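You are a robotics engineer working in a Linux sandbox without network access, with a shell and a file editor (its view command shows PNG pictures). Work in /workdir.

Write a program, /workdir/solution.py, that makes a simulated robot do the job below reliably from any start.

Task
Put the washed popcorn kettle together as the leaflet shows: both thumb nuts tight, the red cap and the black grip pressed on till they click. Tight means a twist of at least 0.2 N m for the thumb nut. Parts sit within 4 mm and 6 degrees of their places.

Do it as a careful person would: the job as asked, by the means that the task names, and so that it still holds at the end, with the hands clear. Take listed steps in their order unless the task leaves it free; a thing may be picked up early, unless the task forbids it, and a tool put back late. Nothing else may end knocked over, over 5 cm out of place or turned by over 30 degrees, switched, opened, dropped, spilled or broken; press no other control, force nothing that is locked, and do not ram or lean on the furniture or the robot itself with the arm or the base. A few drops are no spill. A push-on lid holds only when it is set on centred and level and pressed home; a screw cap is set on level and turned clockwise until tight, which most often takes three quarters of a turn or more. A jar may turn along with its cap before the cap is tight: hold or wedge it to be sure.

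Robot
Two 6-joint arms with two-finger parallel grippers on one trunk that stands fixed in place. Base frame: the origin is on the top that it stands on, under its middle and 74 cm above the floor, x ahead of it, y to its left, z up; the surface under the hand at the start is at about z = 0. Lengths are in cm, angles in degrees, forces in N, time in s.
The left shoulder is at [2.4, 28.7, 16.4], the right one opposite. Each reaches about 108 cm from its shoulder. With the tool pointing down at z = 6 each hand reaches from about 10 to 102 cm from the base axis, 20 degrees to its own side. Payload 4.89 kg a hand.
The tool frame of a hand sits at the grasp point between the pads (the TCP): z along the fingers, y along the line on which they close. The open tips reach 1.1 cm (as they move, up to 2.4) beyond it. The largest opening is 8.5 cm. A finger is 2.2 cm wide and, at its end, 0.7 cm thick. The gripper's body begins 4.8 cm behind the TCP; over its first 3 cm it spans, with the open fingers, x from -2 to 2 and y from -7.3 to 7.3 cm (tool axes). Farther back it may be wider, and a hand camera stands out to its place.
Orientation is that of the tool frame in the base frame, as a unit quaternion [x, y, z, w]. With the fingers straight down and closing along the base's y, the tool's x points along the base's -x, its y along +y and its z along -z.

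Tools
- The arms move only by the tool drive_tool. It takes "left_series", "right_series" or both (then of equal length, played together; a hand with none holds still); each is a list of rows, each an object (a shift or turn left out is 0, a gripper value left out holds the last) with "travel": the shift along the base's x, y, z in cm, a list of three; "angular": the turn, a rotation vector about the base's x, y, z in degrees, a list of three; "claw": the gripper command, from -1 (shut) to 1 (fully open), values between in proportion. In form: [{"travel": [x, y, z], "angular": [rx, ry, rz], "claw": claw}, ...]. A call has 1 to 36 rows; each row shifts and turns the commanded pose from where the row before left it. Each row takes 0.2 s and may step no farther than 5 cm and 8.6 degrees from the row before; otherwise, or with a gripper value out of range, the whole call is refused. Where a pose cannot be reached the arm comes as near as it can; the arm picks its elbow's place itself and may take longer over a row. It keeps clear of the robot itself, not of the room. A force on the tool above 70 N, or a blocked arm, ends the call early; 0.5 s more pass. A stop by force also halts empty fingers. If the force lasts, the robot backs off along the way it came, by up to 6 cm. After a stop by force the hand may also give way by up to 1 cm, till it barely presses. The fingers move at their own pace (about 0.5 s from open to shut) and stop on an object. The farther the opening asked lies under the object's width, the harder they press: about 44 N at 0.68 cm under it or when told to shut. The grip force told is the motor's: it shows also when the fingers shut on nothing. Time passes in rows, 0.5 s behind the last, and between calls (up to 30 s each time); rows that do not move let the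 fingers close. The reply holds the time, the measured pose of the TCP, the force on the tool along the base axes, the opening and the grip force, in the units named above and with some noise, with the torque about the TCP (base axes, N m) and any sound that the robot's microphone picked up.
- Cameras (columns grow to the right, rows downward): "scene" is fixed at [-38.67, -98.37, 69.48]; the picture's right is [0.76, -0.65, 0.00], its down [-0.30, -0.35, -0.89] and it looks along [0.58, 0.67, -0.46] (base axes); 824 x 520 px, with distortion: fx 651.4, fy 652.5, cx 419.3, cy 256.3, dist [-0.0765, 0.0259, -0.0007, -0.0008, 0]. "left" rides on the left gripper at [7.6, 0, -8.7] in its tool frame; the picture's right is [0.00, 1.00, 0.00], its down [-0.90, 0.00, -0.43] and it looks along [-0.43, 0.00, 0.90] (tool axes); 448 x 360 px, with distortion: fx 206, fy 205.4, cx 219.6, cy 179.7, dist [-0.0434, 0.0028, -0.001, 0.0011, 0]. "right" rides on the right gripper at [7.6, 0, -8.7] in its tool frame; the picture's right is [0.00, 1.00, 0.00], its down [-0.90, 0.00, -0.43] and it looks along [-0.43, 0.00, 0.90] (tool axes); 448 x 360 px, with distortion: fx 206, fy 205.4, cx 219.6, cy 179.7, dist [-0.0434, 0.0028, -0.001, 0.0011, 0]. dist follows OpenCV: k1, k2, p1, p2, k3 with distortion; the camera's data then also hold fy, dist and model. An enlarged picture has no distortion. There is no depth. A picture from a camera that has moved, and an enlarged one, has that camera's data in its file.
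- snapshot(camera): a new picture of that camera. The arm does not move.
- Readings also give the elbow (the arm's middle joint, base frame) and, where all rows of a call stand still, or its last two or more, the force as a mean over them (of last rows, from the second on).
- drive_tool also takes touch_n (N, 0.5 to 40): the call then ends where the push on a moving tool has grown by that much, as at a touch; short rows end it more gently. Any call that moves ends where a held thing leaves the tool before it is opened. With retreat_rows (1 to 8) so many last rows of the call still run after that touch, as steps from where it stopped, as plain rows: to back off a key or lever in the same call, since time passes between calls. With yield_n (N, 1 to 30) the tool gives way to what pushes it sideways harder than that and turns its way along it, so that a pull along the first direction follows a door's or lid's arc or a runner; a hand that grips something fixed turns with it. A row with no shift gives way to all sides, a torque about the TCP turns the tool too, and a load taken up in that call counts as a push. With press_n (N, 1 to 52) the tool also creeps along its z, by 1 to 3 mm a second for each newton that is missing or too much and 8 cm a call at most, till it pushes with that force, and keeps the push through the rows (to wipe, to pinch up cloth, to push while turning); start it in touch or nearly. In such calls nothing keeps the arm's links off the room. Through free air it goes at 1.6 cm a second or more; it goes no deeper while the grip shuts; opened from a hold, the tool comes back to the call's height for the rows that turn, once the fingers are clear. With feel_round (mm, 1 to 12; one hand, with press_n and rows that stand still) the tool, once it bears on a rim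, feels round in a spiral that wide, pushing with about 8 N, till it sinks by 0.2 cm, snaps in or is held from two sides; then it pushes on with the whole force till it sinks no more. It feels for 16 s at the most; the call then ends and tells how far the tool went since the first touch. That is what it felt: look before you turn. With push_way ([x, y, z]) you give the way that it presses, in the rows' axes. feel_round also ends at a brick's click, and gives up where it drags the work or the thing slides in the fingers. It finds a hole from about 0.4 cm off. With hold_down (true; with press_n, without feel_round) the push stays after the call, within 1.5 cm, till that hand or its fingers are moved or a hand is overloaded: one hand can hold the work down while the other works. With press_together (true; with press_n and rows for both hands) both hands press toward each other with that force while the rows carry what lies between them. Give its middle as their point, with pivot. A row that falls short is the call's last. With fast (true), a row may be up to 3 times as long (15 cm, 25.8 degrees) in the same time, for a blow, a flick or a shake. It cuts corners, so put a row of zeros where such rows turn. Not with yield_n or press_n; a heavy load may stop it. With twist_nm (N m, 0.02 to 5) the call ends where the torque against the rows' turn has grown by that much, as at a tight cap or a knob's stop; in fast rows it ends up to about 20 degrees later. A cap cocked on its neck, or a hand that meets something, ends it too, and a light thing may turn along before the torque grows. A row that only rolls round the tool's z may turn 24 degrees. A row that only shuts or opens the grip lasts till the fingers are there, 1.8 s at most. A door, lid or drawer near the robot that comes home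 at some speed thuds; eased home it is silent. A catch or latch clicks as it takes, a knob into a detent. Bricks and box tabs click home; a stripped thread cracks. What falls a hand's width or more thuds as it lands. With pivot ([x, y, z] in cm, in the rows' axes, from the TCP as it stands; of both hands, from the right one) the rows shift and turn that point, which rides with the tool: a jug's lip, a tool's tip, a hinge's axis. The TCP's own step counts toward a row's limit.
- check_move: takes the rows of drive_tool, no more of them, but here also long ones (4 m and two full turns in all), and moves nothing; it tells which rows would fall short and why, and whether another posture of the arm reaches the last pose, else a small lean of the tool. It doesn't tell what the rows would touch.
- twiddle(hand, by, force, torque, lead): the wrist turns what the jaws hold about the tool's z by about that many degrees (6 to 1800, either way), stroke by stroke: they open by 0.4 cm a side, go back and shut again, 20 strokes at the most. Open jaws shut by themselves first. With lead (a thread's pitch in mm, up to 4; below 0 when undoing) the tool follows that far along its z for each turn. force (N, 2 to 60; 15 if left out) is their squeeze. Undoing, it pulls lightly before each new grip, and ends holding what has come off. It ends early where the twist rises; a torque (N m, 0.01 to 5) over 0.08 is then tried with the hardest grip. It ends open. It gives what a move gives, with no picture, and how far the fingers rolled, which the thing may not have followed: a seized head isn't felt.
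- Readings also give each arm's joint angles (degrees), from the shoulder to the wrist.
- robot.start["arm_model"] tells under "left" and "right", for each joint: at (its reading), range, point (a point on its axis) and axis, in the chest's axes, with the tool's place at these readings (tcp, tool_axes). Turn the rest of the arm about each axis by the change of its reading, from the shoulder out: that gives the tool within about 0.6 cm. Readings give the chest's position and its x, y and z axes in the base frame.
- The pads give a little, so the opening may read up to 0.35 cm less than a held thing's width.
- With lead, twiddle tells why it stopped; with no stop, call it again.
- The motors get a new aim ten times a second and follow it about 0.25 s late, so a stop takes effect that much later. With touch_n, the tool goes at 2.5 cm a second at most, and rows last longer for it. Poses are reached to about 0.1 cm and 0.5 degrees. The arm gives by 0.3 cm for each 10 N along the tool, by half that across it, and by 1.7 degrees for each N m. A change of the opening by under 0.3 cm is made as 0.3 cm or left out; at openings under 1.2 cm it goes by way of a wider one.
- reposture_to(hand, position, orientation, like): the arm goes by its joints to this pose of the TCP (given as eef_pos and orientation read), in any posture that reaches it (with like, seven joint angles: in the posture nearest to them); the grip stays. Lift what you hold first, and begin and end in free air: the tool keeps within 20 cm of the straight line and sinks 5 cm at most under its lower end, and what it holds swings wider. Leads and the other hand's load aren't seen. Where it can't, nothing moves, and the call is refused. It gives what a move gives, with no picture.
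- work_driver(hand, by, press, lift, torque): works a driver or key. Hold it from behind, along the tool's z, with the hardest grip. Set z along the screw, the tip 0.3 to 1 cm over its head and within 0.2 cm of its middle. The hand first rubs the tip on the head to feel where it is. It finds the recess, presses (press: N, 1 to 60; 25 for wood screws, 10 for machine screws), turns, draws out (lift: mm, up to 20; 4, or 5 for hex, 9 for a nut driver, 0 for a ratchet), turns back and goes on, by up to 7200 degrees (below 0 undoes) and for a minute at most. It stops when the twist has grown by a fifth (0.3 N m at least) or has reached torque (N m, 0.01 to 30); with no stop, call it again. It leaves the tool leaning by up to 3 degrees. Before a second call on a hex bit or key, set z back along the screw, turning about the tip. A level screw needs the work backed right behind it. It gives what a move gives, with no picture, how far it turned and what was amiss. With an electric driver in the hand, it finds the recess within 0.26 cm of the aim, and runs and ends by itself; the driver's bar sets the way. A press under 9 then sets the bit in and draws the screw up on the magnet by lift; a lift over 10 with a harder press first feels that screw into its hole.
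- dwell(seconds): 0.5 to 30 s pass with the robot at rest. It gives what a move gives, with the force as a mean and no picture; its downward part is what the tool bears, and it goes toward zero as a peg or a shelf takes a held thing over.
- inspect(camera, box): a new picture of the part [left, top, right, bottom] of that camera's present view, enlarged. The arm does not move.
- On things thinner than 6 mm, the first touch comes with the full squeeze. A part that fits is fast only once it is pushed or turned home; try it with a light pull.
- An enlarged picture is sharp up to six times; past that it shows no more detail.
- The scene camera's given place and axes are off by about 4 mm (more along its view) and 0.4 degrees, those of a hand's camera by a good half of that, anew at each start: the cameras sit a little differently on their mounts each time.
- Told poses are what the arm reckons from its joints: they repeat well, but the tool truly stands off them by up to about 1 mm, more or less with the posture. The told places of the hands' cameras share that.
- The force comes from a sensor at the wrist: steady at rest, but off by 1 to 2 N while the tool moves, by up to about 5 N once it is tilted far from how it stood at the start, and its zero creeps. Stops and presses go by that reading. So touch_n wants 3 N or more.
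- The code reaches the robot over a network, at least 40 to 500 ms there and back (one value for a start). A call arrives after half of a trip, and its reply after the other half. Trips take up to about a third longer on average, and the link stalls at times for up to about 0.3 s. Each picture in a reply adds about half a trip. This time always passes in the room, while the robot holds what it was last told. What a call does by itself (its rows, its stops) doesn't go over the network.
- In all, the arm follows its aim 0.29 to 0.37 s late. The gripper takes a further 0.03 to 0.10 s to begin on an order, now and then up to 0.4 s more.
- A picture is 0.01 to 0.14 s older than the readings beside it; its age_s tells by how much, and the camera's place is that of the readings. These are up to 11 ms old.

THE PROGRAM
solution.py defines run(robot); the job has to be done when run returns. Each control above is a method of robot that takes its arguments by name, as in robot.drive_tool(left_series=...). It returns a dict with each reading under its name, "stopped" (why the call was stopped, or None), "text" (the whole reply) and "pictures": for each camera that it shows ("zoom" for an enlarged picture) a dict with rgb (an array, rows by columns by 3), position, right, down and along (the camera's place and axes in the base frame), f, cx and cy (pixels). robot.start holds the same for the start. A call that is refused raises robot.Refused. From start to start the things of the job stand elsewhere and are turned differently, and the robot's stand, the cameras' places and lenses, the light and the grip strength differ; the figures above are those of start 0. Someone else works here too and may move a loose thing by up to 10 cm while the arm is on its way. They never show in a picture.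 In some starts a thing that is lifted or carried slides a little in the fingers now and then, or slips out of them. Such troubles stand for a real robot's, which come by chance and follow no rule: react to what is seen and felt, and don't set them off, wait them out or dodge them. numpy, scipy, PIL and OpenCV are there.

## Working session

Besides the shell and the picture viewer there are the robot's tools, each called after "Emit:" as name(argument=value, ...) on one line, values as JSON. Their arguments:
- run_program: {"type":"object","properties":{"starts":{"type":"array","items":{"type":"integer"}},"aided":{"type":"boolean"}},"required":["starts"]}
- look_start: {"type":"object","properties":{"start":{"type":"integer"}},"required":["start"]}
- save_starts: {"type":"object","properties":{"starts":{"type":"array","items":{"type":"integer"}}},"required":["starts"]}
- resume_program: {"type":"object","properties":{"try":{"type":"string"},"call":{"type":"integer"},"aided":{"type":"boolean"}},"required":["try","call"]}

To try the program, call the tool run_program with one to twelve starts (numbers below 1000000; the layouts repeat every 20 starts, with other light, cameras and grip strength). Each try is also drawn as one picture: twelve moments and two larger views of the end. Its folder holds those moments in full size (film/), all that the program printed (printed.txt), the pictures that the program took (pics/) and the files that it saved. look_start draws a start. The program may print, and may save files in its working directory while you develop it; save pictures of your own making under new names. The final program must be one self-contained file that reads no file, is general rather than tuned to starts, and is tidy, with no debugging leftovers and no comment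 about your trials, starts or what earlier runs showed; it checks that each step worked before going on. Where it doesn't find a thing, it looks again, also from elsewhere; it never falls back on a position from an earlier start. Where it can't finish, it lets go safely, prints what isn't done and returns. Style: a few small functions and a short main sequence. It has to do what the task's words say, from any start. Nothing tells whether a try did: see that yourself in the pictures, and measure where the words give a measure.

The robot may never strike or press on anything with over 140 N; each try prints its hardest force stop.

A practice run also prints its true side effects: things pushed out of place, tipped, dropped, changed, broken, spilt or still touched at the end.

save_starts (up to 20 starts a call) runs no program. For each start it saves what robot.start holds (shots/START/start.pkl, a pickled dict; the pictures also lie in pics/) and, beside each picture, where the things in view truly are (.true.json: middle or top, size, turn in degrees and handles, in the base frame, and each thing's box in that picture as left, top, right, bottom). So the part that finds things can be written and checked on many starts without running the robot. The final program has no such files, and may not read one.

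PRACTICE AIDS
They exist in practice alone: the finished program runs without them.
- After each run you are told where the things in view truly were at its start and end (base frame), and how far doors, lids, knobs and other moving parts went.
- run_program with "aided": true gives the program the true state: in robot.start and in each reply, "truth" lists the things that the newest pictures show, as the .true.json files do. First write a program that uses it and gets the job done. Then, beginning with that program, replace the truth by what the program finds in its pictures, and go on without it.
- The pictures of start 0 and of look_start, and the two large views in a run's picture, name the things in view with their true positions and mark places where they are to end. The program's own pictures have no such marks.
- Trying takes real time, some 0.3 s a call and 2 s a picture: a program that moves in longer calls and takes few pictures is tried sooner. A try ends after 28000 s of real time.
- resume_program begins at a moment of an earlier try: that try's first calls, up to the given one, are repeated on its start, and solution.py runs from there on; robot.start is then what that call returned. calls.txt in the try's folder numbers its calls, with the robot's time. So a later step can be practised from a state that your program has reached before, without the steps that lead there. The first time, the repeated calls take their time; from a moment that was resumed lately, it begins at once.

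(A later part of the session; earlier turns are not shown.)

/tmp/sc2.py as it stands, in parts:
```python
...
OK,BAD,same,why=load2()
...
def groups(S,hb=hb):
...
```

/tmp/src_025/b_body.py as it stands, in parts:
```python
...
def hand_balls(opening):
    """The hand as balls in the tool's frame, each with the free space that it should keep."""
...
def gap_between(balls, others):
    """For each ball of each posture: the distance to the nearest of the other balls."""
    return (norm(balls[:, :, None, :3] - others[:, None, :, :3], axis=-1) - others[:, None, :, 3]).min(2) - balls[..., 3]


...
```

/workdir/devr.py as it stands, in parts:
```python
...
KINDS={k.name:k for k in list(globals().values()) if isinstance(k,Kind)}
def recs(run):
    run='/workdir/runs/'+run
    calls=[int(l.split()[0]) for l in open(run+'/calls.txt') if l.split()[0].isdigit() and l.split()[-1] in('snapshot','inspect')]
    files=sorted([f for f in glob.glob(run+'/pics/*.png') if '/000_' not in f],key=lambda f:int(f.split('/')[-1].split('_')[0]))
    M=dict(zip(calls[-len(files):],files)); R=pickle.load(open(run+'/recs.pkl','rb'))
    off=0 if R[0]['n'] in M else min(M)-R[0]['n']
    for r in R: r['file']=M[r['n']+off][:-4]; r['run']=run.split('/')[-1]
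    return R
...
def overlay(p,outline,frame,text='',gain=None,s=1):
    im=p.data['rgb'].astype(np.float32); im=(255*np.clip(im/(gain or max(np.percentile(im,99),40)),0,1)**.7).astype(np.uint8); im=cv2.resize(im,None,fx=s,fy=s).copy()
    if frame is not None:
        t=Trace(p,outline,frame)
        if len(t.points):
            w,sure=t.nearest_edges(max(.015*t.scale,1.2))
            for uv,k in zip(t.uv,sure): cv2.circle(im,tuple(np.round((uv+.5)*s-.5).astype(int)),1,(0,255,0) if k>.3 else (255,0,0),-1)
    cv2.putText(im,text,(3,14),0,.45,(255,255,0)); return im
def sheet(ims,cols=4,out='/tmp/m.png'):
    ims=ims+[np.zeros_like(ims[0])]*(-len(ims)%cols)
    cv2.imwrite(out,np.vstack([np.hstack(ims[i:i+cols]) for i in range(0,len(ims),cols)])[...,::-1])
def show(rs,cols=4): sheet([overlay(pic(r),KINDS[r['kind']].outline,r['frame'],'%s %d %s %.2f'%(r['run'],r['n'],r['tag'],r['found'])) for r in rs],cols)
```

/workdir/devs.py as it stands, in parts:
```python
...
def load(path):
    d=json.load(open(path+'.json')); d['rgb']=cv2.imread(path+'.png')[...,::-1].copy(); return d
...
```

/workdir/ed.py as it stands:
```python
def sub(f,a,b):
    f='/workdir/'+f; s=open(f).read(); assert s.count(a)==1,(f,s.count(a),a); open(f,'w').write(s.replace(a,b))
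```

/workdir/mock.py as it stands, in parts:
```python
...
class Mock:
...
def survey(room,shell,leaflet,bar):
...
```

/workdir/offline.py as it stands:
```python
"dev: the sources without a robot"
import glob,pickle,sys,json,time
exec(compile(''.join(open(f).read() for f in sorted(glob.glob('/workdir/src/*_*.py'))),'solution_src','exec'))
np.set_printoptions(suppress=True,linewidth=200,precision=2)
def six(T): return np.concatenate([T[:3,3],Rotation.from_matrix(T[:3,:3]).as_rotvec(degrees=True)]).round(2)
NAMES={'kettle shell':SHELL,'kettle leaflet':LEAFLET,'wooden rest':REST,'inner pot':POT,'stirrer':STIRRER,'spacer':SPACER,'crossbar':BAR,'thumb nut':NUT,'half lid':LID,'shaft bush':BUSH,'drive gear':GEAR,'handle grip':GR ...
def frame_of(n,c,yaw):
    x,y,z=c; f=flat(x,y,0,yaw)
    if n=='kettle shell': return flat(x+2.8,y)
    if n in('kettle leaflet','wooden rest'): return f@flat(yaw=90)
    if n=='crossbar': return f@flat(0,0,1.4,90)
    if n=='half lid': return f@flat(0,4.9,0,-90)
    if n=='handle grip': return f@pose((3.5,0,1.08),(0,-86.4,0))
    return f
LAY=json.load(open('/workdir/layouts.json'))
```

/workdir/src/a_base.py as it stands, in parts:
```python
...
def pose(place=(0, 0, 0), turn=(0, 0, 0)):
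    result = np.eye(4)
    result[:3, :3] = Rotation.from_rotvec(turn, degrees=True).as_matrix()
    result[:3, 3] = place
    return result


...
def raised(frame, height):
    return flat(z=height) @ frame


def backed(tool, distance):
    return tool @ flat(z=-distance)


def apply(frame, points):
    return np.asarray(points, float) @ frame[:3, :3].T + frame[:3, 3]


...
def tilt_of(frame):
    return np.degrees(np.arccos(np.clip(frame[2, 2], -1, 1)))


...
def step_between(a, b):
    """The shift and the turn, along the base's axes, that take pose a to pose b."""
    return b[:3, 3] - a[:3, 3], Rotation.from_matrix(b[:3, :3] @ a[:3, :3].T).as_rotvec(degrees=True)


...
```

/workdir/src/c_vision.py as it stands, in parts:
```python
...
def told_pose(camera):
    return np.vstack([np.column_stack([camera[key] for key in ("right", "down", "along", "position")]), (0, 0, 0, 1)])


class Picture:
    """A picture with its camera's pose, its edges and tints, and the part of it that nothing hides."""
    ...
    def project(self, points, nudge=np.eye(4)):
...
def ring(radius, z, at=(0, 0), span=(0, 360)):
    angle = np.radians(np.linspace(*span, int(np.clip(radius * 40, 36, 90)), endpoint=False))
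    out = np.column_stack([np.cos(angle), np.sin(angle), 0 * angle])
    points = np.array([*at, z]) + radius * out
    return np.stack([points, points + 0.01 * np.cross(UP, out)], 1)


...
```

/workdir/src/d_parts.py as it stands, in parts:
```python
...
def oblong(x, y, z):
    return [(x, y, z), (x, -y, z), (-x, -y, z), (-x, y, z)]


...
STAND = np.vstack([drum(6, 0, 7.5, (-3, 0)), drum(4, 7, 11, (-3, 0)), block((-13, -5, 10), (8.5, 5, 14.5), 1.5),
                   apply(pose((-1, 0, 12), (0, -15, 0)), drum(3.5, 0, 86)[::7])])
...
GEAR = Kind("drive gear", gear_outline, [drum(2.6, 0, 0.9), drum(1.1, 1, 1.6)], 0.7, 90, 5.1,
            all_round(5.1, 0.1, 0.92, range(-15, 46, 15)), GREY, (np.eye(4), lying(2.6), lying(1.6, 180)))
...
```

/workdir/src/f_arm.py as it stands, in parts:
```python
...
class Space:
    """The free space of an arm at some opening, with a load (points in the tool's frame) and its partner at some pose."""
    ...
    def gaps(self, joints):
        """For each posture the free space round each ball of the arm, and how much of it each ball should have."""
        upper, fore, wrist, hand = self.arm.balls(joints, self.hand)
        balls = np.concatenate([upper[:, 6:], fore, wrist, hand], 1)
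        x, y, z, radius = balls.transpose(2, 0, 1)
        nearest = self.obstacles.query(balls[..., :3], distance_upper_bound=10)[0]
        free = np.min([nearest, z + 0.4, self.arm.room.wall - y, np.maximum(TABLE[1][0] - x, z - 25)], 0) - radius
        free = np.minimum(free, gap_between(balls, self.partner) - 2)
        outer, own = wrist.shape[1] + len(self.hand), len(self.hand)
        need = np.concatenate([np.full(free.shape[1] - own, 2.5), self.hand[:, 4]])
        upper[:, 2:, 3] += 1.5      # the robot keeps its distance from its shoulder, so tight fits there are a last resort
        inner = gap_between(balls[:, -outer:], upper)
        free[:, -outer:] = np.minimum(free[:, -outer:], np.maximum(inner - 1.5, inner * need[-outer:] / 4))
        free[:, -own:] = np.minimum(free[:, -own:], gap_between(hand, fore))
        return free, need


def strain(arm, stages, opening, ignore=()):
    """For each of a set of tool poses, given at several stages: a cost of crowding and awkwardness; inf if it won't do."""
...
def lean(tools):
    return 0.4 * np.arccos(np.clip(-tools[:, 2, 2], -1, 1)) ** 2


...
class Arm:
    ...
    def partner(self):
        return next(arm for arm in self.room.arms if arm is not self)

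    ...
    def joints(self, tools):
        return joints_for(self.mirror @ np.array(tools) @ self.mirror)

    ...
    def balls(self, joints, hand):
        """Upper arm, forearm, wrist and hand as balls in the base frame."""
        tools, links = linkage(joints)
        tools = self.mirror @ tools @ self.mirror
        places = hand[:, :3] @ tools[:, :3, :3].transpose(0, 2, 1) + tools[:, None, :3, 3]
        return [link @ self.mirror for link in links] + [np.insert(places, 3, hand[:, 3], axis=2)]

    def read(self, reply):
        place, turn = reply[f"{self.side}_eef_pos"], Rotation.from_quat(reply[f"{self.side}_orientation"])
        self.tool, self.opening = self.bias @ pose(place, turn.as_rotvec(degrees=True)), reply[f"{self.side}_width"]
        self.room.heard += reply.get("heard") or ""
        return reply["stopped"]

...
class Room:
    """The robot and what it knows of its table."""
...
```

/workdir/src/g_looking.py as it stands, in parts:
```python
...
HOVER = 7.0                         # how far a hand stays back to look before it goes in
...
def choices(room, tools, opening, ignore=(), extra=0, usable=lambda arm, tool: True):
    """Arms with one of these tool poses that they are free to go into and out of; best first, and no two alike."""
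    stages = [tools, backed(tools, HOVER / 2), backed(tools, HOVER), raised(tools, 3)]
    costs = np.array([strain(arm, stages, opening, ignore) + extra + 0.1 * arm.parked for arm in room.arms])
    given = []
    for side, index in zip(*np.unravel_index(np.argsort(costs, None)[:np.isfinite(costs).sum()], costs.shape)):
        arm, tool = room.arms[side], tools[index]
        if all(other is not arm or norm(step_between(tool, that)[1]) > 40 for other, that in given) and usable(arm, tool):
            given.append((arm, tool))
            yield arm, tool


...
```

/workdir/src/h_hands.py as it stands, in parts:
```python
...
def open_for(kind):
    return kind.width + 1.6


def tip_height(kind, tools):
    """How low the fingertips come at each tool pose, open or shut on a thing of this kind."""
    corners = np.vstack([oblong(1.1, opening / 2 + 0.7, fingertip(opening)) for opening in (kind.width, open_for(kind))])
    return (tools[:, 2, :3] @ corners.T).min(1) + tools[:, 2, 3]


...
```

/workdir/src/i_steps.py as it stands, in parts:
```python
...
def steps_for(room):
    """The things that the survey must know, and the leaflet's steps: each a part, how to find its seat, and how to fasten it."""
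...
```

```bash
cd /workdir && cat > /tmp/e2.py <<'E'
__name__='x'
exec(open('/workdir/mock.py').read())
exec(open('/tmp/sc2.py').read().split('OK,BAD,same')[1].split('\n',1)[1].split("if __name__")[0])
def setup(n):
    global LAYOUT,LOG
    LAYOUT=LAY[str(int(n)%20)]; LOG=[]; r=Mock(); room=Room(r); lm,steps=steps_for(room); survey(room,*lm); return room,steps
def detail(arm,tool,op):
    G=groups([(arm.side,arm.joints([tool])[0])],hand_balls(op)); return [(k,round(float(G[k][0]),1)) for k in sorted(G,key=lambda k:G[k][0])[:3]]
if len(sys.argv)>1:
  for n in (96,98):
    room,steps=setup(n); gear=[t for t in room.things if t.kind is GEAR][0]; print(gear.pose[:3,3])
    tools=gear.pose@GEAR.grasps; tools=tools[(tip_height(GEAR,tools)>.05)&(lean(tools)<.6)]
    for arm in room.arms:
        c=strain(arm,[tools, backed(tools, HOVER / 2), backed(tools, HOVER), raised(tools, 3)],open_for(GEAR),[gear]); print(arm.side,np.isfinite(c).sum(),np.isfinite(arm.joints(tools)).all(1).sum())
        for i in np.argsort(c)[:4]:
            if np.isfinite(c[i]): print('  %.2f'%c[i],'lean %d'%(180-tilt_of(tools[i])),arm.joints([tools[i]])[0].round(),detail(arm,tools[i],6.7),detail(arm,backed(tools[i],7),6.7))
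E
python3 /tmp/e2.py 1
```

```text
[22.7 44.7  0. ]
right 44 91
  0.31 lean 14 [ 67.  58.  54. 121.  78. -51.] [('links/Pfoot', 4.2), ('tips/Pfoot', 5.1), ('links/Pcol', 5.3)] [('links/Psh', 5.4), ('links/Pcol', 6.4), ('elbow/stand', 6.9)]
  0.31 lean 14 [ 66.  60.  50. 115.  76. -67.] [('links/Pfoot', 5.3), ('tips/Pfoot', 5.6), ('elbow/stand', 5.9)] [('links/Psh', 6.8), ('elbow/stand', 7.2), ('upper/stand', 7.8)]
  0.31 lean 0 [ 70.  66.  35. 101.  90.  -4.] [('elbow/stand', 2.7), ('upper/stand', 3.2), ('links/Pfoot', 3.8)] [('elbow/stand', 2.9), ('upper/stand', 3.5), ('links/Pcol', 4.7)]
  0.31 lean 0 [ 70.  66.  35. 101.  90. -19.] [('elbow/stand', 2.7), ('upper/stand', 3.2), ('links/Pfoot', 3.2)] [('elbow/stand', 2.9), ('upper/stand', 3.5), ('links/Pcol', 4.1)]
left 30 47
  0.26 lean 29 [-21. -12. 154. 123. 113. -48.] [('cam/fore', 5.7), ('tips/foot', 6.4), ('wr0/col', 7.1)] [('cam/fore', 6.2), ('body/fore', 8.9), ('tips/foot', 10.3)]
  0.28 lean 29 [-26. -11. 152. 118. 109. -38.] [('cam/fore', 6.7), ('tips/foot', 7.3), ('cam/col', 7.6)] [('cam/fore', 7.3), ('body/fore', 9.3), ('cam/col', 10.9)]
  0.29 lean 29 [-32. -10. 151. 115. 106. -29.] [('cam/sh', 6.6), ('cam/col', 7.4), ('cam/fore', 7.9)] [('cam/fore', 8.4), ('body/fore', 9.8), ('cam/sh', 10.4)]
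  0.32 lean 29 [-38. -10. 150. 112. 102. -21.] [('cam/sh', 5.5), ('cam/col', 7.4), ('cam/upper', 7.8)] [('cam/fore', 9.6), ('cam/sh', 9.7), ('body/fore', 10.3)]
[18.7 45.2  0. ]
right 9 91
  0.33 lean 15 [ 69.  61.  46. 109.  75. -81.] [('tips/Pfoot', 2.4), ('links/Pfoot', 2.6), ('links/Pcol', 3.8)] [('links/Psh', 4.9), ('tips/Pfoot', 5.2), ('back/Pcol', 5.2)]
  0.34 lean 14 [ 69.  64.  39. 101.  75. -97.] [('tips/Pfoot', 3.2), ('back/Pcol', 3.7), ('links/Pfoot', 3.7)] [('elbow/stand', 5.1), ('back/Pcol', 5.3), ('upper/stand', 5.4)]
  0.36 lean 15 [  69.   68.   30.   92.   76. -112.] [('elbow/stand', 3.5), ('back/Pcol', 3.6), ('upper/stand', 3.6)] [('upper/stand', 4.2), ('elbow/stand', 4.3), ('back/Pcol', 5.4)]
  0.39 lean 30 [ 64.  60.  52. 115.  60.  95.] [('tips/Pfoot', 2.5), ('links/Pfoot', 3.3), ('cam/Pcol', 4.1)] [('tips/Pfoot', 6.6), ('cam/Pcol', 6.8), ('tips/Pcol', 7.1)]
left 17 32
  0.36 lean 45 [ -9.  -6. 156. 120. 125. -44.] [('tips/foot', 1.9), ('links/foot', 2.7), ('cam/fore', 3.4)] [('cam/fore', 4.5), ('tips/foot', 6.4), ('tips/col', 7.2)]
  0.36 lean 45 [ -9.  -6. 156. 120. 125. -44.] [('tips/foot', 1.9), ('links/foot', 2.7), ('cam/fore', 3.4)] [('cam/fore', 4.5), ('tips/foot', 6.4), ('tips/col', 7.2)]
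  0.38 lean 45 [-16.  -4. 153. 114. 120. -36.] [('tips/foot', 2.6), ('links/foot', 4.0), ('cam/fore', 4.5)] [('cam/fore', 5.6), ('tips/foot', 7.7), ('body/fore', 8.1)]
  0.38 lean 45 [-16.  -4. 153. 114. 120. -36.] [('tips/foot', 2.6), ('links/foot', 4.0), ('cam/fore', 4.5)] [('cam/fore', 5.6), ('tips/foot', 7.7), ('body/fore', 8.1)]
```

```bash
cd /workdir && cp -r src /tmp/src_028 && cat > /tmp/ed1.py <<'E'
from ed import sub
sub('src/f_arm.py','''        free = np.minimum(free, gap_between(balls, self.partner) - 2)
        outer, own = wrist.shape[1] + len(self.hand), len(self.hand)
        need = np.concatenate([np.full(free.shape[1] - own, 2.5), self.hand[:, 4]])
        upper[:, 2:, 3] += 1.5      # the robot keeps its distance from its shoulder, so tight fits there are a last resort
        inner = gap_between(balls[:, -outer:], upper)
        free[:, -outer:] = np.minimum(free[:, -outer:], np.maximum(inner - 1.5, inner * need[-outer:] / 4))
        free[:, -own:] = np.minimum(free[:, -own:], gap_between(hand, fore))
        return free, need
''','''        outer, own = wrist.shape[1] + len(self.hand), len(self.hand)
        need = np.concatenate([np.full(free.shape[1] - own, 2.5), self.hand[:, 4]])
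        upper[:, :2, 3] -= 1.5      # the robot keeps its distance from itself, but less from an arm's own foot
        inner = gap_between(balls, self.partner)
        inner[:, -outer:] = np.minimum(inner[:, -outer:], gap_between(balls[:, -outer:], upper))
        inner[:, -own:] = np.minimum(inner[:, -own:], gap_between(hand, fore) + 1.5)
        return np.minimum(free, np.maximum(inner - 3, (inner - 1.2) * need / 4)), need
''')
sub('src/g_looking.py','''    stages = [tools, backed(tools, HOVER / 2), backed(tools, HOVER), raised(tools, 3)]
    costs = np.array([strain(arm, stages, opening, ignore) + extra + 0.1 * arm.parked for arm in room.arms])
    given = []
    for side, index in zip(*np.unravel_index(np.argsort(costs, None)[:np.isfinite(costs).sum()], costs.shape)):
        arm, tool = room.arms[side], tools[index]
        if all(other is not arm or norm(step_between(tool, that)[1]) > 40 for other, that in given) and usable(arm, tool):
            given.append((arm, tool))
            yield arm, tool
''','''    stages = [tools, backed(tools, HOVER / 2), backed(tools, HOVER), raised(tools, 2)]
    costs = np.array([strain(arm, stages, opening, ignore) + extra + 0.1 * arm.parked for arm in room.arms])
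    while np.isfinite(costs).any():
        side, index = np.unravel_index(costs.argmin(), costs.shape)
        costs[side, index] = np.inf
        if usable(room.arms[side], tools[index]):
            turns = Rotation.from_matrix(tools[:, :3, :3] @ tools[index, :3, :3].T).magnitude()
            costs[side] += np.where(turns > np.radians(28), 0.1, np.inf)
            yield room.arms[side], tools[index]
''')
E
python3 /tmp/ed1.py && python3 build.py exp/log.py && head -20 offline.py && cat > /tmp/e3.py <<'E'
sys_argv=__import__('sys').argv; __import__('sys').argv=sys_argv[:1]
exec(open('/tmp/e2.py').read())
room,steps=setup(96)
for t in room.things: t.pose=None
OK=[];BAD=[]
for f in sorted(glob.glob('runs/029_start*/selfcol.pkl')):
    for side,op,Q,t in pickle.load(open(f,'rb')):
        if t=='refused' or op>4: continue
        m=re.search(r'\(row (\d+): ([^;]*); short by ([\d.]+)',t); r=int(m.group(1)) if m else 99
        if r==99: OK+=[(side,q) for q in Q[[33]]]
        elif r>20 and 'meet' in m.group(2): BAD.append((side,Q[r-1]))
def crowd(S):
    out=np.zeros(len(S)); Q=np.array([s[1] for s in S])
    for arm in room.arms:
        m=np.array([s[0]==arm.side for s in S]); sp=Space(arm,3.4,arm.partner.park); room.wall=200
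        T=arm.tools(Q[m]); hi=T[:,2,3]>2.6
        out[m]=np.where(hi,1-np.divide(*sp.gaps(Q[m])).min(1),np.nan)
    return out
cb,co=crowd(BAD),crowd(OK)
for c in (cb,co): print(np.histogram(c[np.isfinite(c)],[-9,0,.15,.3,.45,.6,.75,.85,1,1.5,99])[0])
G=groups(BAD); names=list(G); M=np.array([G[k] for k in names])
for i in np.where(cb<.15)[0][::4]: print('%.2f'%cb[i],BAD[i][1].round(),[(names[j],round(float(M[j,i]),1)) for j in np.argsort(M[:,i])[:3]])
E
sed -i 's/^exec(open(.\/tmp\/sc2.py.).*$/import re\n&/' /tmp/e2.py; python3 /tmp/e3.py
```

```text
"dev: the sources without a robot"
import glob,pickle,sys,json,time
exec(compile(''.join(open(f).read() for f in sorted(glob.glob('/workdir/src/*_*.py'))),'solution_src','exec'))
np.set_printoptions(suppress=True,linewidth=200,precision=2)
def six(T): return np.concatenate([T[:3,3],Rotation.from_matrix(T[:3,:3]).as_rotvec(degrees=True)]).round(2)
NAMES={'kettle shell':SHELL,'kettle leaflet':LEAFLET,'wooden rest':REST,'inner pot':POT,'stirrer':STIRRER,'spacer':SPACER,'crossbar':BAR,'thumb nut':NUT,'half lid':LID,'shaft bush':BUSH,'drive gear':GEAR,'handle grip':GRIP,'shaft cap':CAP}
def frame_of(n,c,yaw):
    x,y,z=c; f=flat(x,y,0,yaw)
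    if n=='kettle shell': return flat(x+2.8,y)
    if n in('kettle leaflet','wooden rest'): return f@flat(yaw=90)
    if n=='crossbar': return f@flat(0,0,1.4,90)
    if n=='half lid': return f@flat(0,4.9,0,-90)
    if n=='handle grip': return f@pose((3.5,0,1.08),(0,-86.4,0))
    return f
LAY=json.load(open('/workdir/layouts.json'))
[ 77  13  19  42 103 120 102 172 144  81]
[327  49  57  61  53  40  44  28  44 119]
0.14 [104.  16. 159. 188. 134.  72.] [('links/stand', 4.1), ('wr0/col', 4.6), ('wr0/upper', 4.7)]
-1.10 [-60. -12. 150. 101. 117. 149.] [('tips/foot', 2.2), ('tips/col', 3.6), ('links/foot', 4.1)]
-0.84 [ -2.   3. 142.  88. 110. -12.] [('tips/foot', 2.5), ('tips/col', 3.6), ('links/foot', 5.0)]
0.03 [ 55.  29. 108.  79.  72.  11.] [('links/stand', 1.4), ('cam/stand', 1.5), ('tips/stand', 1.9)]
-1.05 [-87. -14. 148.  93. 112. 156.] [('tips/foot', 2.8), ('tips/col', 3.6), ('links/foot', 5.1)]
-0.62 [-69.  -9. 154. 112. 122. -39.] [('tips/foot', 2.5), ('links/foot', 3.5), ('cam/fore', 3.9)]
-1.44 [-69. -11. 152. 106. 121. 143.] [('tips/foot', 2.9), ('links/foot', 4.2), ('tips/col', 4.4)]
-0.48 [-49.  -9. 150. 102. 114. -26.] [('tips/foot', 2.2), ('tips/col', 4.1), ('links/foot', 4.2)]
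-0.70 [-107.  -15.  147.   92.  113.  -26.] [('tips/foot', 3.1), ('tips/col', 3.6), ('links/foot', 5.4)]
-1.12 [-70.   3. 142.  88. 113. -14.] [('tips/foot', 2.7), ('tips/col', 3.6), ('links/foot', 5.1)]
-0.26 [ 49.   2. 143.  86.  99.  -5.] [('tips/foot', 2.3), ('tips/col', 3.4), ('links/foot', 4.0)]
-0.81 [-121.  -19.  147.   92.  119.  -33.] [('tips/foot', 3.5), ('tips/col', 3.5), ('links/col', 4.7)]
-0.68 [ 26. -10. 149.  97. 106. 163.] [('tips/foot', 2.2), ('tips/col', 4.0), ('links/foot', 4.4)]
0.12 [ 70.  65.  39. 116.  80. -40.] [('elbow/stand', 3.1), ('upper/stand', 3.6), ('links/Pcol', 4.4)]
-1.04 [ 66. -12. 149.  97. 113. 155.] [('tips/foot', 2.3), ('tips/col', 3.6), ('links/foot', 4.5)]
-0.18 [ 54.   2. 143.  85.  99.  -5.] [('tips/foot', 2.6), ('wr1/stand', 2.9), ('wr2/stand', 3.4)]
-0.82 [-71.   1. 142.  86. 115. 164.] [('tips/foot', 3.0), ('tips/col', 3.5), ('links/foot', 5.3)]
-0.18 [ 37. -14. 148.  93. 112. -24.] [('tips/foot', 2.5), ('tips/col', 3.4), ('cam/sh', 4.8)]
-1.92 [-27.  -9. 149. 101. 114. 154.] [('tips/foot', 2.9), ('tips/col', 4.6), ('links/foot', 4.9)]
-0.31 [-112.    7.  143.   91.  104.   -8.] [('tips/foot', 1.9), ('tips/col', 3.7), ('links/foot', 4.1)]
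0.09 [-27. -16. 147.  90. 112. 157.] [('tips/foot', 2.8), ('tips/col', 3.3), ('links/sh', 4.9)]
0.02 [-117.  -13.  149.   95.  112.  -24.] [('tips/foot', 2.2), ('tips/col', 3.3), ('links/foot', 4.5)]
-0.58 [-111.   -1.  145.   92.  126.  -25.] [('tips/foot', 3.4), ('cam/fore', 3.9), ('tips/col', 4.0)]
```

```bash
cd /workdir && python3 - <<'E'
from ed import sub
sub('src/f_arm.py','np.maximum(inner - 3, (inner - 1.2) * need / 4)','need + (inner - 5.2) * np.where(inner > 5.2, 1, need / 4)')
E
cat >> /tmp/e3.py <<'E'
import collections
G=groups(OK); M=np.array([G[k] for k in names]); C=collections.defaultdict(list)
for i in np.where(co>.85)[0]:
    j=M[:,i].argmin(); C[names[j]].append(round(float(M[j,i]),1))
for k,v in C.items(): print(k,len(v),sorted(v)[::max(1,len(v)//10)])
E
python3 /tmp/e3.py
```

```text
[  5   5  33  91 120 120 102 172 144  81]
[231  79 102  79  56  40  44  28  44 119]
0.14 [104.  16. 159. 188. 134.  72.] [('links/stand', 4.1), ('wr0/col', 4.6), ('wr0/upper', 4.7)]
-0.57 [ 33.   8. 149. 111.  46.  34.] [('tips/stand', 0.6), ('links/stand', 1.9), ('body/stand', 2.4)]
-0.28 [ 70.  65.  25. 102.  80. -41.] [('elbow/stand', 3.2), ('upper/stand', 3.7), ('links/Pcol', 5.5)]
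links/stand 76 [-1.6, -1.2, -1.1, -1.0, -0.9, -0.8, -0.7, -0.5, -0.3, -0.2, 1.5]
body/stand 28 [-3.5, -3.2, -2.8, -2.3, -2.2, -1.9, -1.8, -1.2, -1.2, -1.1, -0.9, -0.4, -0.2, 0.2]
cam/sh 4 [0.7, 1.2, 1.7, 1.8]
back/stand 13 [-2.0, -1.9, -1.6, -1.0, -1.0, -0.8, -0.8, -0.7, -0.5, -0.4, -0.3, 0.1, 0.2]
wr0/stand 14 [-3.0, -2.2, -1.9, -1.6, -1.3, -1.3, -1.2, -0.6, -0.6, -0.5, 0.1, 0.3, 0.4, 2.9]
wr2/stand 1 [0.3]
back/Psh 11 [-0.2, 0.4, 0.8, 0.9, 1.3, 1.5, 1.7, 1.8, 4.1, 4.2, 4.6]
links/Psh 3 [1.2, 1.6, 1.6]
back/fore 9 [2.7, 2.8, 2.9, 2.9, 3.0, 3.0, 3.3, 3.6, 4.1]
tips/foot 2 [3.5, 3.7]
cam/stand 17 [-1.5, -1.5, -1.4, -1.4, -1.3, -1.3, -1.2, -1.2, -1.1, -1.1, -1.0, -0.9, -0.9, -0.6, -0.1, 0.1, 0.2]
wr1/stand 3 [-1.6, 0.1, 2.4]
tips/stand 4 [-0.4, -0.2, -0.1, 0.0]
back/sh 2 [1.8, 5.2]
cam/Psh 4 [1.4, 1.4, 1.4, 1.8]
```

```bash
cd /workdir && cat > /tmp/sc4.py <<'E'
exec(open('/workdir/offline.py').read())
from scipy.optimize import least_squares
SB,SO=pickle.load(open('/tmp/sb.pkl','rb')); stand=cKDTree(STAND)
d=(stand.query(SO[...,:3])[0]-SO[...,3]).min(1); SO=SO[d<3]; print(SO.shape)
def cyl(P,x,r,z0,z1):
    a=np.hypot(P[...,0]-x,P[...,1])-r; b=np.maximum(z0-P[...,2],P[...,2]-z1); return np.minimum(np.maximum(a,b),0)+np.hypot(a.clip(0),b.clip(0))
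def box(P,lo,hi):
    q=np.maximum(np.array(lo)-P,P-np.array(hi)); return np.minimum(q.max(-1),0)+norm(q.clip(0),axis=-1)
def parts(p,S):
    P=S[...,:3]; T=inv(pose((p[9],0,12),(0,p[10],0)))
    return np.array([cyl(P,p[0],p[1],-5,p[2]),box(P,(p[3],-p[5],p[6]),(p[4],p[5],p[7])),cyl(apply(T,P),0,p[8],0,90)])-S[...,3]
def gap(p,S): return parts(p,S).min((0,2))
p0=np.array([-3,5.5,7.5,-13,8,3.5,10.5,13.5,3,-1,-15.])
def res(p): return np.concatenate([(gap(p,SB)+.1).clip(0),(.1-gap(p,SO)).clip(0),.02*(p-p0)])
r=least_squares(res,p0,loss='soft_l1',f_scale=.3,diff_step=1e-2); p=r.x; print(p)
print('bad',np.percentile(gap(p,SB),[0,10,50,75,90,100]),'ok',np.percentile(gap(p,SO),[0,1,5,10,25]))
print(np.bincount(parts(p,SB).min(2).argmin(0)))
g=parts(p,SO); i=np.argsort(g.min((0,2)))[:15]
for k in i: a,b=np.unravel_index(g[:,k].argmin(),g[:,k].shape); print('ok',a,b,SO[k,b],g[a,k,b].round(1))
g=parts(p,SB); i=np.argsort(-g.min((0,2)))[:15]
for k in i: a,b=np.unravel_index(g[:,k].argmin(),g[:,k].shape); print('bad',a,b,SB[k,b],g[a,k,b].round(1))
E
python3 /tmp/sc4.py
```

```text
(1453, 55, 4)
[  0.01   4.99   5.36 -13.    13.12   8.85  15.5    7.51   2.16  -0.68 -12.23]
bad [-1.23 -0.85 -0.12  0.25  1.03  3.23] ok [-1.91 -0.43  0.05  0.29  1.04]
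[62  1 81]
ok 0 44 [ 3.42 -1.09  0.18  0.5 ] -1.9
ok 0 41 [4.28 1.19 0.48 0.5 ] -1.1
ok 2 26 [ 0.66  0.12 31.83  4.2 ] -0.8
ok 0 44 [ 4.41 -1.47 -0.24  0.5 ] -0.8
ok 2 52 [-1.39 -1.73 28.89  2.  ] -0.8
ok 2 52 [-1.93  2.15 30.09  2.  ] -0.8
ok 2 52 [ 0.41  1.19 22.08  2.  ] -0.7
ok 0 41 [4.68 1.01 0.83 0.5 ] -0.7
ok 0 32 [ 2.43 -4.31  0.36  0.5 ] -0.6
ok 2 52 [-2.98  2.83 33.42  2.  ] -0.5
ok 0 48 [-0.47  5.31  6.3   1.5 ] -0.5
ok 2 52 [ 1.24  1.6  18.72  2.  ] -0.5
ok 0 35 [ 4.93 -0.89  1.03  0.5 ] -0.5
ok 0 47 [3.14 4.83 5.89 1.4 ] -0.5
ok 2 25 [-1.92 -1.38 44.93  4.2 ] -0.4
bad 2 8 [ 7.38 -2.29 22.65  5.  ] 3.2
bad 2 8 [ 8.57 -1.86 16.25  5.  ] 2.9
bad 0 44 [3.8  1.87 7.71 0.5 ] 1.9
bad 2 25 [-1.37  6.47 38.16  4.2 ] 1.7
bad 2 25 [-0.78  5.82 38.85  4.2 ] 1.7
bad 0 35 [3.12 2.32 7.55 0.5 ] 1.7
bad 2 25 [ 4.08  4.13 22.27  4.2 ] 1.6
bad 0 44 [-0.02 -4.33  7.35  0.5 ] 1.5
bad 2 25 [-1.13  5.82 38.91  4.2 ] 1.5
bad 2 25 [ 0.73  4.95 34.09  4.2 ] 1.5
bad 2 25 [ 5.18  3.07 18.85  4.2 ] 1.4
bad 2 25 [ 1.06  4.89 32.48  4.2 ] 1.4
bad 2 25 [ 1.57  4.14 32.21  4.2 ] 1.3
bad 2 25 [ 2.2   3.97 28.78  4.2 ] 1.1
bad 2 25 [ 3.53  2.97 24.57  4.2 ] 1.0
```

```bash
cd /workdir && sed -i 's/^p0=.*/p0=np.array([0,4.5,7.5,-9,7.5,3,11,13,2.3,-1,-12.])/; s/\.02\*(p-p0)/.15*(p-p0)/; s/diff_step=1e-2/diff_step=None,x_scale=.3/' /tmp/sc4.py && python3 /tmp/sc4.py | head -24; cat > /tmp/e4.py <<'E'
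exec(open('/workdir/devr.py').read())
run='/workdir/runs/028_start97'; ims=[]
for f in sorted(glob.glob(run+'/pics/*.png')):
    if 'scene' in f: continue
    d=load(f[:-4])
    if 'dist' not in d: continue
    p=Picture(d,told_pose(d),np.zeros(2)); uv=p.project(np.array([[0,0,8.]]))[0]
    if 20<uv[0]<428 and 10<uv[1]<300 and apply(inv(p.pose),(0,0,8.))[2]>0:
        im=overlay(p,None,None,f.split('/')[-1],s=2)
        for q in p.project(np.vstack([ring(4.5,z)[::3,0] for z in (0,7.5)]+[np.array(oblong(7.5,3,13))])): cv2.circle(im,tuple((q*2).astype(int)),2,(0,255,0),-1)
        ims.append(im)
print(len(ims)); sheet(ims[:4],2)
E
python3 /tmp/e4.py
```

```text
(1453, 55, 4)
[  0.16   4.55   7.66 -11.15   7.27   0.64  16.3   11.22   2.1   -0.61 -12.17]
bad [-1.62 -0.87 -0.1   0.36  0.84  3.22] ok [-1.61 -0.6   0.02  0.43  1.91]
[64  1 79]
ok 0 44 [ 3.42 -1.09  0.18  0.5 ] -1.6
ok 0 48 [3.82 3.4  6.64 1.5 ] -1.1
ok 0 32 [3.14 2.7  6.71 0.5 ] -1.0
ok 0 32 [ 4.33 -0.18  7.04  0.5 ] -0.9
ok 2 26 [ 0.66  0.12 31.83  4.2 ] -0.9
ok 2 52 [-1.39 -1.73 28.89  2.  ] -0.8
ok 2 52 [-1.93  2.15 30.09  2.  ] -0.8
ok 0 41 [4.28 1.19 0.48 0.5 ] -0.8
ok 2 52 [ 0.41  1.19 22.08  2.  ] -0.7
ok 0 32 [ 4.35 -0.99  6.85  0.5 ] -0.7
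ok 0 32 [-2.38 -3.49  6.21  0.5 ] -0.7
ok 0 48 [-0.47  5.31  6.3   1.5 ] -0.7
ok 0 52 [ 5.68 -1.15  8.38  2.  ] -0.7
ok 0 52 [5.99 0.25 7.95 2.  ] -0.7
ok 0 41 [ 1.54 -4.23  7.37  0.5 ] -0.6
bad 2 8 [ 7.38 -2.29 22.65  5.  ] 3.2
bad 2 25 [-1.37  6.47 38.16  4.2 ] 1.7
bad 2 25 [-0.78  5.82 38.85  4.2 ] 1.7
bad 2 25 [ 4.08  4.13 22.27  4.2 ] 1.6
bad 2 25 [-1.13  5.82 38.91  4.2 ] 1.5
2
```

View /tmp/m.png

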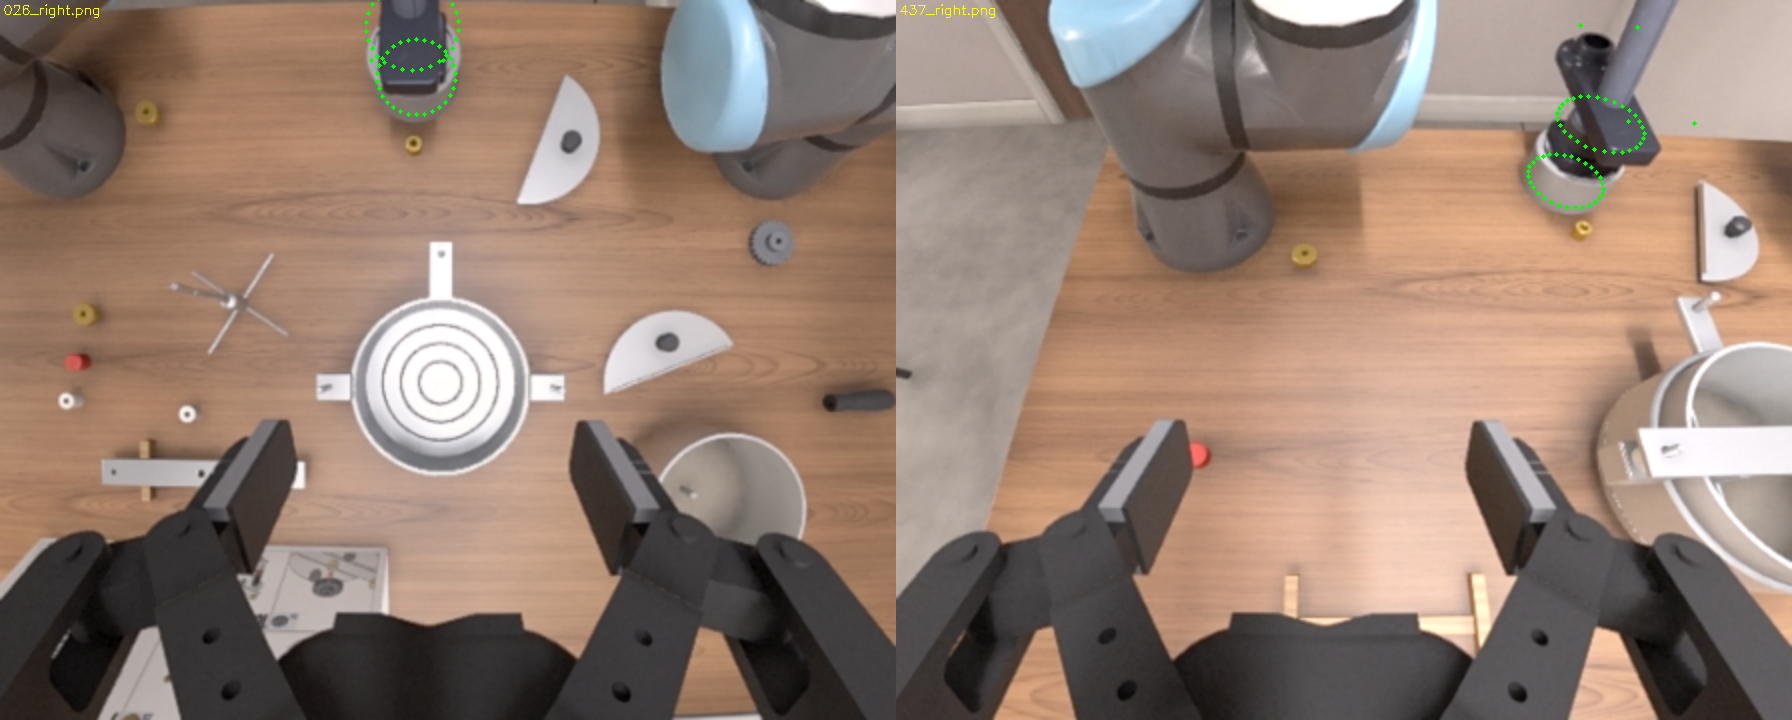

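```bash
cd /workdir && cat > /tmp/e5.py <<'E'
exec(open('/workdir/devr.py').read())
for run in sorted(glob.glob('runs/028_start*')):
    R=pickle.load(open(run+'/recs.pkl','rb'))
    for r in R:
        if r['tag']=='shut':
            k=KINDS[r['kind']]; G=r['start']@k.grasps; c=[norm(step_between(g,r['tool'])[1])*.1+norm(step_between(g,r['tool'])[0]) for g in G]; g=G[np.argmin(c)]
            d=(inv(g)@r['tool'])[:3,3]
            if norm(d)>.12 or r['found']<.5: print(run[-8:],r['n'],r['kind'],r['start'][:2,3].round(),'lean %d'%(180-tilt_of(g)),'z',g[:3,2],'off(tool)',d,'turn',step_between(g,r['tool'])[1].round(1),'found %.2f'%r['found'],r['opening'])
E
python3 /tmp/e5.py
```

```text
start100 361 thumb nut [ 10. -32.] lean 45 z [-0.5  -0.5  -0.71] off(tool) [ 0.03 -0.    0.02] turn [-0.2  0.2 -0.2] found 0.08 0.0
_start97 515 shaft bush [8. 0.] lean 45 z [-0.5  -0.5  -0.71] off(tool) [ 0.1   0.02 -0.01] turn [ 0.3 -0.1 -0.4] found 0.00 0.0
```

```bash
cd /workdir && python3 - <<'E'
import glob,re,collections
for f in sorted(glob.glob('runs/02[2-8]_start*/printed.txt')):
    L=open(f).read().split('\n'); name=''
    for i,l in enumerate(L):
        if '=====' in l: name=l.split('===== ')[1].split(' [')[0]
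        m=re.search(r'took (\w+) lean (\d+)/(\d+) hold (\[.*\])',l)
        if m and int(m.group(3))>=28 and name!='black grip':
            seq=[]
            for k in L[i+1:]:
                if 'took' in k or '=====' in k: break
                if 'thread' in k: seq.append(k.split('hop')[1].strip().replace('  ',' '))
                if 'lower' in k: seq.append(k.split()[3])
                if 'SLID' in k: seq.append('SLID')
                if 'STAG' in k: seq.append('STAG')
            print(f[5:17],name,m.group(2),m.group(3),m.group(4),' '.join(seq)[:90])
E
```

```text
024_start63/ spacer 30 30 [-0.72 -0.05  2.96] SLID [0. 0. 0.] False [0. 0. 0.] False SLID SLID
024_start63/ spacer 30 29 [-0.68 -0.05  2.93] [0. 0. 0.] False [0. 0. 0.] False [0. 0. 0.] False [0. 0. 0.] False [0. 0. 0.] False
024_start63/ spacer 29 29 [ 0.6  -0.03  3.03] [0. 0. 0.] False [0. 0. 0.] False [0. 0. 0.] False [0. 0. 0.] False [0. 0. 0.] False
024_start63/ spacer 29 29 [ 0.66 -0.03  2.95] [0. 0. 0.] False [0. 0. 0.] False SLID [0. 0. 0.] False [0. 0. 0.] False
024_start64/ thumb nut 29 29 [-0.72  0.    3.12] [0. 0. 0.] True
024_start66/ half lid 29 29 [-2.32 -4.66  3.49] [0. 0. 0.] True
024_start66/ shaft bush 29 29 [-0.65 -0.01  3.02] [0. 0. 0.] True
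025_start69/ stirrer 44 44 [-0.6  -0.    3.23] True
025_start69/ spacer 45 44 [0.63 0.03 3.08] [0. 0. 0.] True
025_start69/ spacer 44 44 [-0.64 -0.01  3.1 ] True
025_start69/ spacer 44 45 [ 0.7  -0.01  3.14] SLID [0. 0. 0.] True
025_start69/ crossbar 44 44 [-0.87 -0.03  2.79] True STAG
025_start69/ crossbar 0 89 [1.13 0.03 1.53] SLID True
025_start69/ crossbar 44 134 [ 0.13 -0.02  1.73] True
025_start69/ thumb nut 45 134 [0.19 0.01 1.73] True
025_start69/ thumb nut 44 45 [ 0.94 -0.08  2.8 ] 
025_start69/ thumb nut 14 29 [-0.74 -0.02  3.1 ] 
025_start69/ thumb nut 30 30 [-0.78  0.01  3.12] True
025_start69/ thumb nut 14 30 [ 0.71 -0.01  3.02] SLID [0.12 0.  0. ] True
025_start69/ half lid 44 44 [-0.58 -0.05  3.12] 
025_start69/ half lid 45 135 [-0.33  0.04  2.12] SLID True
025_start69/ shaft bush 44 134 [-0.32 -0.03  2.15] True
025_start69/ shaft bush 44 45 [0.64 0.04 3.08] [0. 0. 0.] True STAG
025_start69/ shaft bush 44 44 [-0.84 -0.    2.46] True
025_start70/ stirrer 45 45 [ 0.54 -0.    3.22] True
025_start70/ spacer 45 135 [-0.51  0.03  1.97] SLID True STAG
025_start70/ spacer 0 90 [ 1.13 -0.06  1.85] True STAG
025_start70/ spacer 45 44 [ 0.61 -0.03  3.17] SLID True STAG
025_start71/ stirrer 44 44 [-0.6  -0.01  3.06] True
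025_start71/ spacer 0 89 [-1.35  0.01  1.87] SLID True STAG STAG STAG STAG STAG STAG STAG STAG STAG
025_start72/ stirrer 45 45 [0.66 0.07 2.99] SLID True
025_start72/ spacer 45 44 [0.63 0.01 3.01] [0. 0. 0.] True
025_start72/ spacer 45 45 [-0.65  0.01  3.02] True
025_start72/ spacer 0 89 [-1.25  0.01  1.87] STAG STAG
025_start72/ spacer 45 135 [-0.51 -0.01  1.9 ] True STAG
025_start72/ spacer 0 90 [ 1.12 -0.01  1.86] True STAG
025_start72/ spacer 0 90 [1.14 0.02 1.87] SLID True STAG
025_start72/ spacer 0 90 [ 1.24 -0.    1.83] True STAG
025_start72/ spacer 0 90 [1.25 0.03 1.86] True STAG
025_start72/ spacer 0 89 [1.14 0.02 1.81] True STAG
025_start72/ spacer 0 90 [1.2  0.01 1.86] True STAG
025_start72/ spacer 0 89 [1.17 0.02 1.86] True STAG
025_start72/ spacer 0 90 [ 1.23 -0.03  1.86] True STAG
025_start72/ spacer 0 90 [ 1.23 -0.01  1.9 ] True
027_start79/ red cap 30 30 [-0.69 -0.02  3.07] [-0.06 -0.1  0. ] True
027_start86/ shaft bush 30 30 [-0.69 -0.    3.  ] [0. 0. 0.] True
028_start100 thumb nut 29 29 [ 0.79 -0.    3.02] [0.  0.21 0. ] True
028_start93/ half lid 29 29 [2.36 2.38 6.1 ] [0. 0. 0.] True
028_start93/ shaft bush 45 45 [ 0.46 -0.    3.27] [-0.12 0.  0. ] False SLID [0. 0. 0.] False SLID [-0.12 0.21 0. ] False SLID None False
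028_start94/ spacer 30 30 [-0.76  0.    3.  ] [0. 0. 0.] True
028_start94/ half lid 45 45 [-5.14  1.21  0.47] [0. 0. 0.] True
028_start95/ spacer 44 44 [-0.53  0.03  3.08] [0. 0. 0.] True
028_start95/ thumb nut 30 30 [ 0.86 -0.    3.07] [0. 0. 0.] True
028_start97/ thumb nut 44 44 [-0.85 -0.    2.78] [0. 0. 0.] True
```

```bash
cd /workdir && cat > /tmp/e6.py <<'E'
exec(open('/workdir/devr.py').read())
A=recs('028_start97'); B=recs('028_start100')
def one(R,n): return [r for r in R if r['n']==n][0]
nb=max(r['n'] for r in B if r['n']<361)
rs=[one(A,371),one(A,377),one(A,507),one(A,515),one(B,nb),one(B,361),one(A,325),one(A,352)]
for r in rs: print(r['n'],six(inv(r['tool'])@r['start']))
show(rs)
E
python3 /tmp/e6.py; sed -n '371,379p;507,517p' runs/028_start97/calls.txt | cut -c1-150; grep -n "^3[5-9][0-9] " runs/028_start100/printed.txt | cut -c1-150 | head -30
```

```text
371 [  -0.85   -0.03    9.61 -100.56  100.95  -41.43]
377 [  -0.89   -0.01    2.75 -100.75  101.03  -41.33]
507 [   0.57    0.11   10.09 -141.09  -58.04   58.42]
515 [   0.52    0.      3.09 -141.29  -58.06   58.27]
355 [   0.68    0.25    9.78 -160.6   -19.45   66.33]
361 [   0.9     0.01    2.73 -159.74  -20.76   66.68]
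325 [   0.91    0.02    2.75 -115.25  -88.47   47.98]
352 [   0.94   -0.01    2.76 -128.88  -74.6    53.57]
371 675.8 s inspect
372 677.8 s drive_tool
373 681.4 s drive_tool
374 682.6 s drive_tool
375 683.9 s drive_tool
376 685.3 s drive_tool
377 685.5 s inspect
378 687.0 s drive_tool
379 688.8 s drive_tool
507 1061.5 s inspect
508 1062.9 s drive_tool
509 1066.5 s drive_tool
510 1067.7 s drive_tool
511 1068.9 s drive_tool
512 1070.1 s drive_tool
513 1071.4 s drive_tool
514 1072.6 s drive_tool
515 1072.7 s inspect
516 1074.2 s drive_tool
517 1076.0 s drive_tool
187:351  579    see r stud 0.98 at [ 35.02 -12.34  -0.01] yaw -0.0 tilt 0 n 48 d [ 0.04 -0.01] -0.0 
188:355  585    see r thumb nut 0.90 at [ 10.17 -31.54   0.  ] yaw 29.5 tilt 0 n 122 d [0.2  0.25] -0.0 true-c [-0.1 -0.2  0.1] yaw 8.0 tilt 0
189:355  585    see r thumb nut 0.90 at [ 10.17 -31.54   0.  ] yaw 29.5 tilt 0 n 122 d [0.21 0.25] -0.0 true-c [-0.1 -0.2  0.1] yaw 8.0 tilt 0
190:355  585    see r thumb nut 0.52 at [ 10.97 -30.77   0.4 ] yaw 44.1 tilt 42 n 166 d [0.4  0.68] 14.6 true-c [-0.4 -0.4 -0.4] yaw 8.0 tilt 0
191:355  585    see r thumb nut 0.36 at [  9.48 -32.26   1.28] yaw -134.4 tilt 90 n 117 d [-1.14 -0.84] -163.9 
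192:355  585    see r thumb nut 0.32 at [  9.49 -32.09   1.5 ] yaw -150.5 tilt 180 n 165 d [-0.48 -0.3 ] -0.0 
193:361  594    shut 0.08 w 0.0 [ 0.    0.03  0.    0.    0.   -0.  ]
194:363  597   ! take Trouble the fingers did not get it
196:367  602    see r stud 1.00 at [ 35.02 -12.3   -0.01] yaw -0.0 tilt 0 n 48 d [0.04 0.02] -0.0 
197:371  607    see r thumb nut 0.15 at [ 10.54 -31.65   0.  ] yaw 29.5 tilt 0 n 122 d [ 0.36 -0.11] -0.0 
198:371  607    see r thumb nut 0.14 at [ 10.53 -31.65   0.  ] yaw 29.5 tilt 0 n 122 d [ 0.38 -0.1 ] -0.0 
199:371  607    see r thumb nut 0.12 at [  9.25 -30.63   0.4 ] yaw 121.7 tilt 42 n 121 d [-1.52  0.57] 92.2 
200:371  607    see r thumb nut 0.10 at [ 10.13 -32.99   1.28] yaw -130.4 tilt 90 n 117 d [-0.69 -1.82] -159.9 
201:371  607    see r thumb nut 0.16 at [ 10.72 -32.33   1.5 ] yaw -150.5 tilt 180 n 166 d [ 0.55 -0.8 ] -0.0 
202:371  607   ! take Trouble it is not where it was seen
204:371  607   >> find
205:376  615    see r thumb nut 0.92 at [  3.29 -28.96   0.  ] yaw -0.5 tilt 0 n 122 d [0.05 0.04] -0.0 true-c [-0.1 -0.   0.1] yaw 15.0 tilt 0
206:376  615    see r thumb nut 0.49 at [  2.77 -29.1    0.4 ] yaw -170.7 tilt 42 n 91 d [-1.17 -0.1 ] -170.2 
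207:376  615    see r thumb nut 0.67 at [  1.6  -28.94   1.28] yaw 179.8 tilt 90 n 121 d [-2.4   0.07] -179.7 true-c [ 0.8 -0.1 -0.5] yaw 15.0 tilt 0
208:376  615    see r thumb nut 0.57 at [  2.64 -28.99   1.5 ] yaw 179.5 tilt 180 n 166 d [-0.62  0.01] -0.0 true-c [ 0.6 -0.   0. ] yaw 15.0 tilt 0
209:377  615    see r stud 0.79 at [ 35.07 -12.35  -0.01] yaw 0.0 tilt 0 n 48 d [ 0.09 -0.03] -0.0 
210:383  638   travel l [ -0. -27.   9.] lean 30 21s
211:384  638    see l thumb nut 0.88 at [  3.1  -28.89   0.  ] yaw -0.5 tilt 0 n 121 d [-0.19  0.06] -0.0 true-c [ 0.1 -0.1  0.1] yaw 15.0 tilt 0
212:384  638    see l thumb nut 0.88 at [  3.1  -28.89   0.  ] yaw -0.5 tilt 0 n 121 d [-0.19  0.06] -0.0 true-c [ 0.1 -0.1  0.1] yaw 15.0 tilt 0
213:384  638    see l thumb nut 0.45 at [  3.02 -29.15   0.4 ] yaw -46.0 tilt 42 n 112 d [-0.97 -0.19] -45.5 
214:384  638    see l thumb nut 0.43 at [  3.41 -29.04   1.28] yaw -25.0 tilt 90 n 120 d [-0.64 -0.07] -24.5 
215:384  638    see l thumb nut 0.35 at [  3.1  -28.89   1.5 ] yaw 179.5 tilt 180 n 165 d [-0.21  0.06] -0.0 
216:389  646    shut 0.77 w 2.53 [-0.04  0.01  0.    0.    0.   -0.  ]
217:389  646    free 0.72 w 2.53 [-0.1   0.07  0.06  0.55  0.61 -0.  ]
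218:390  648   took left lean 29/29 hold [ 0.79 -0.    3.02] w 2.53
```

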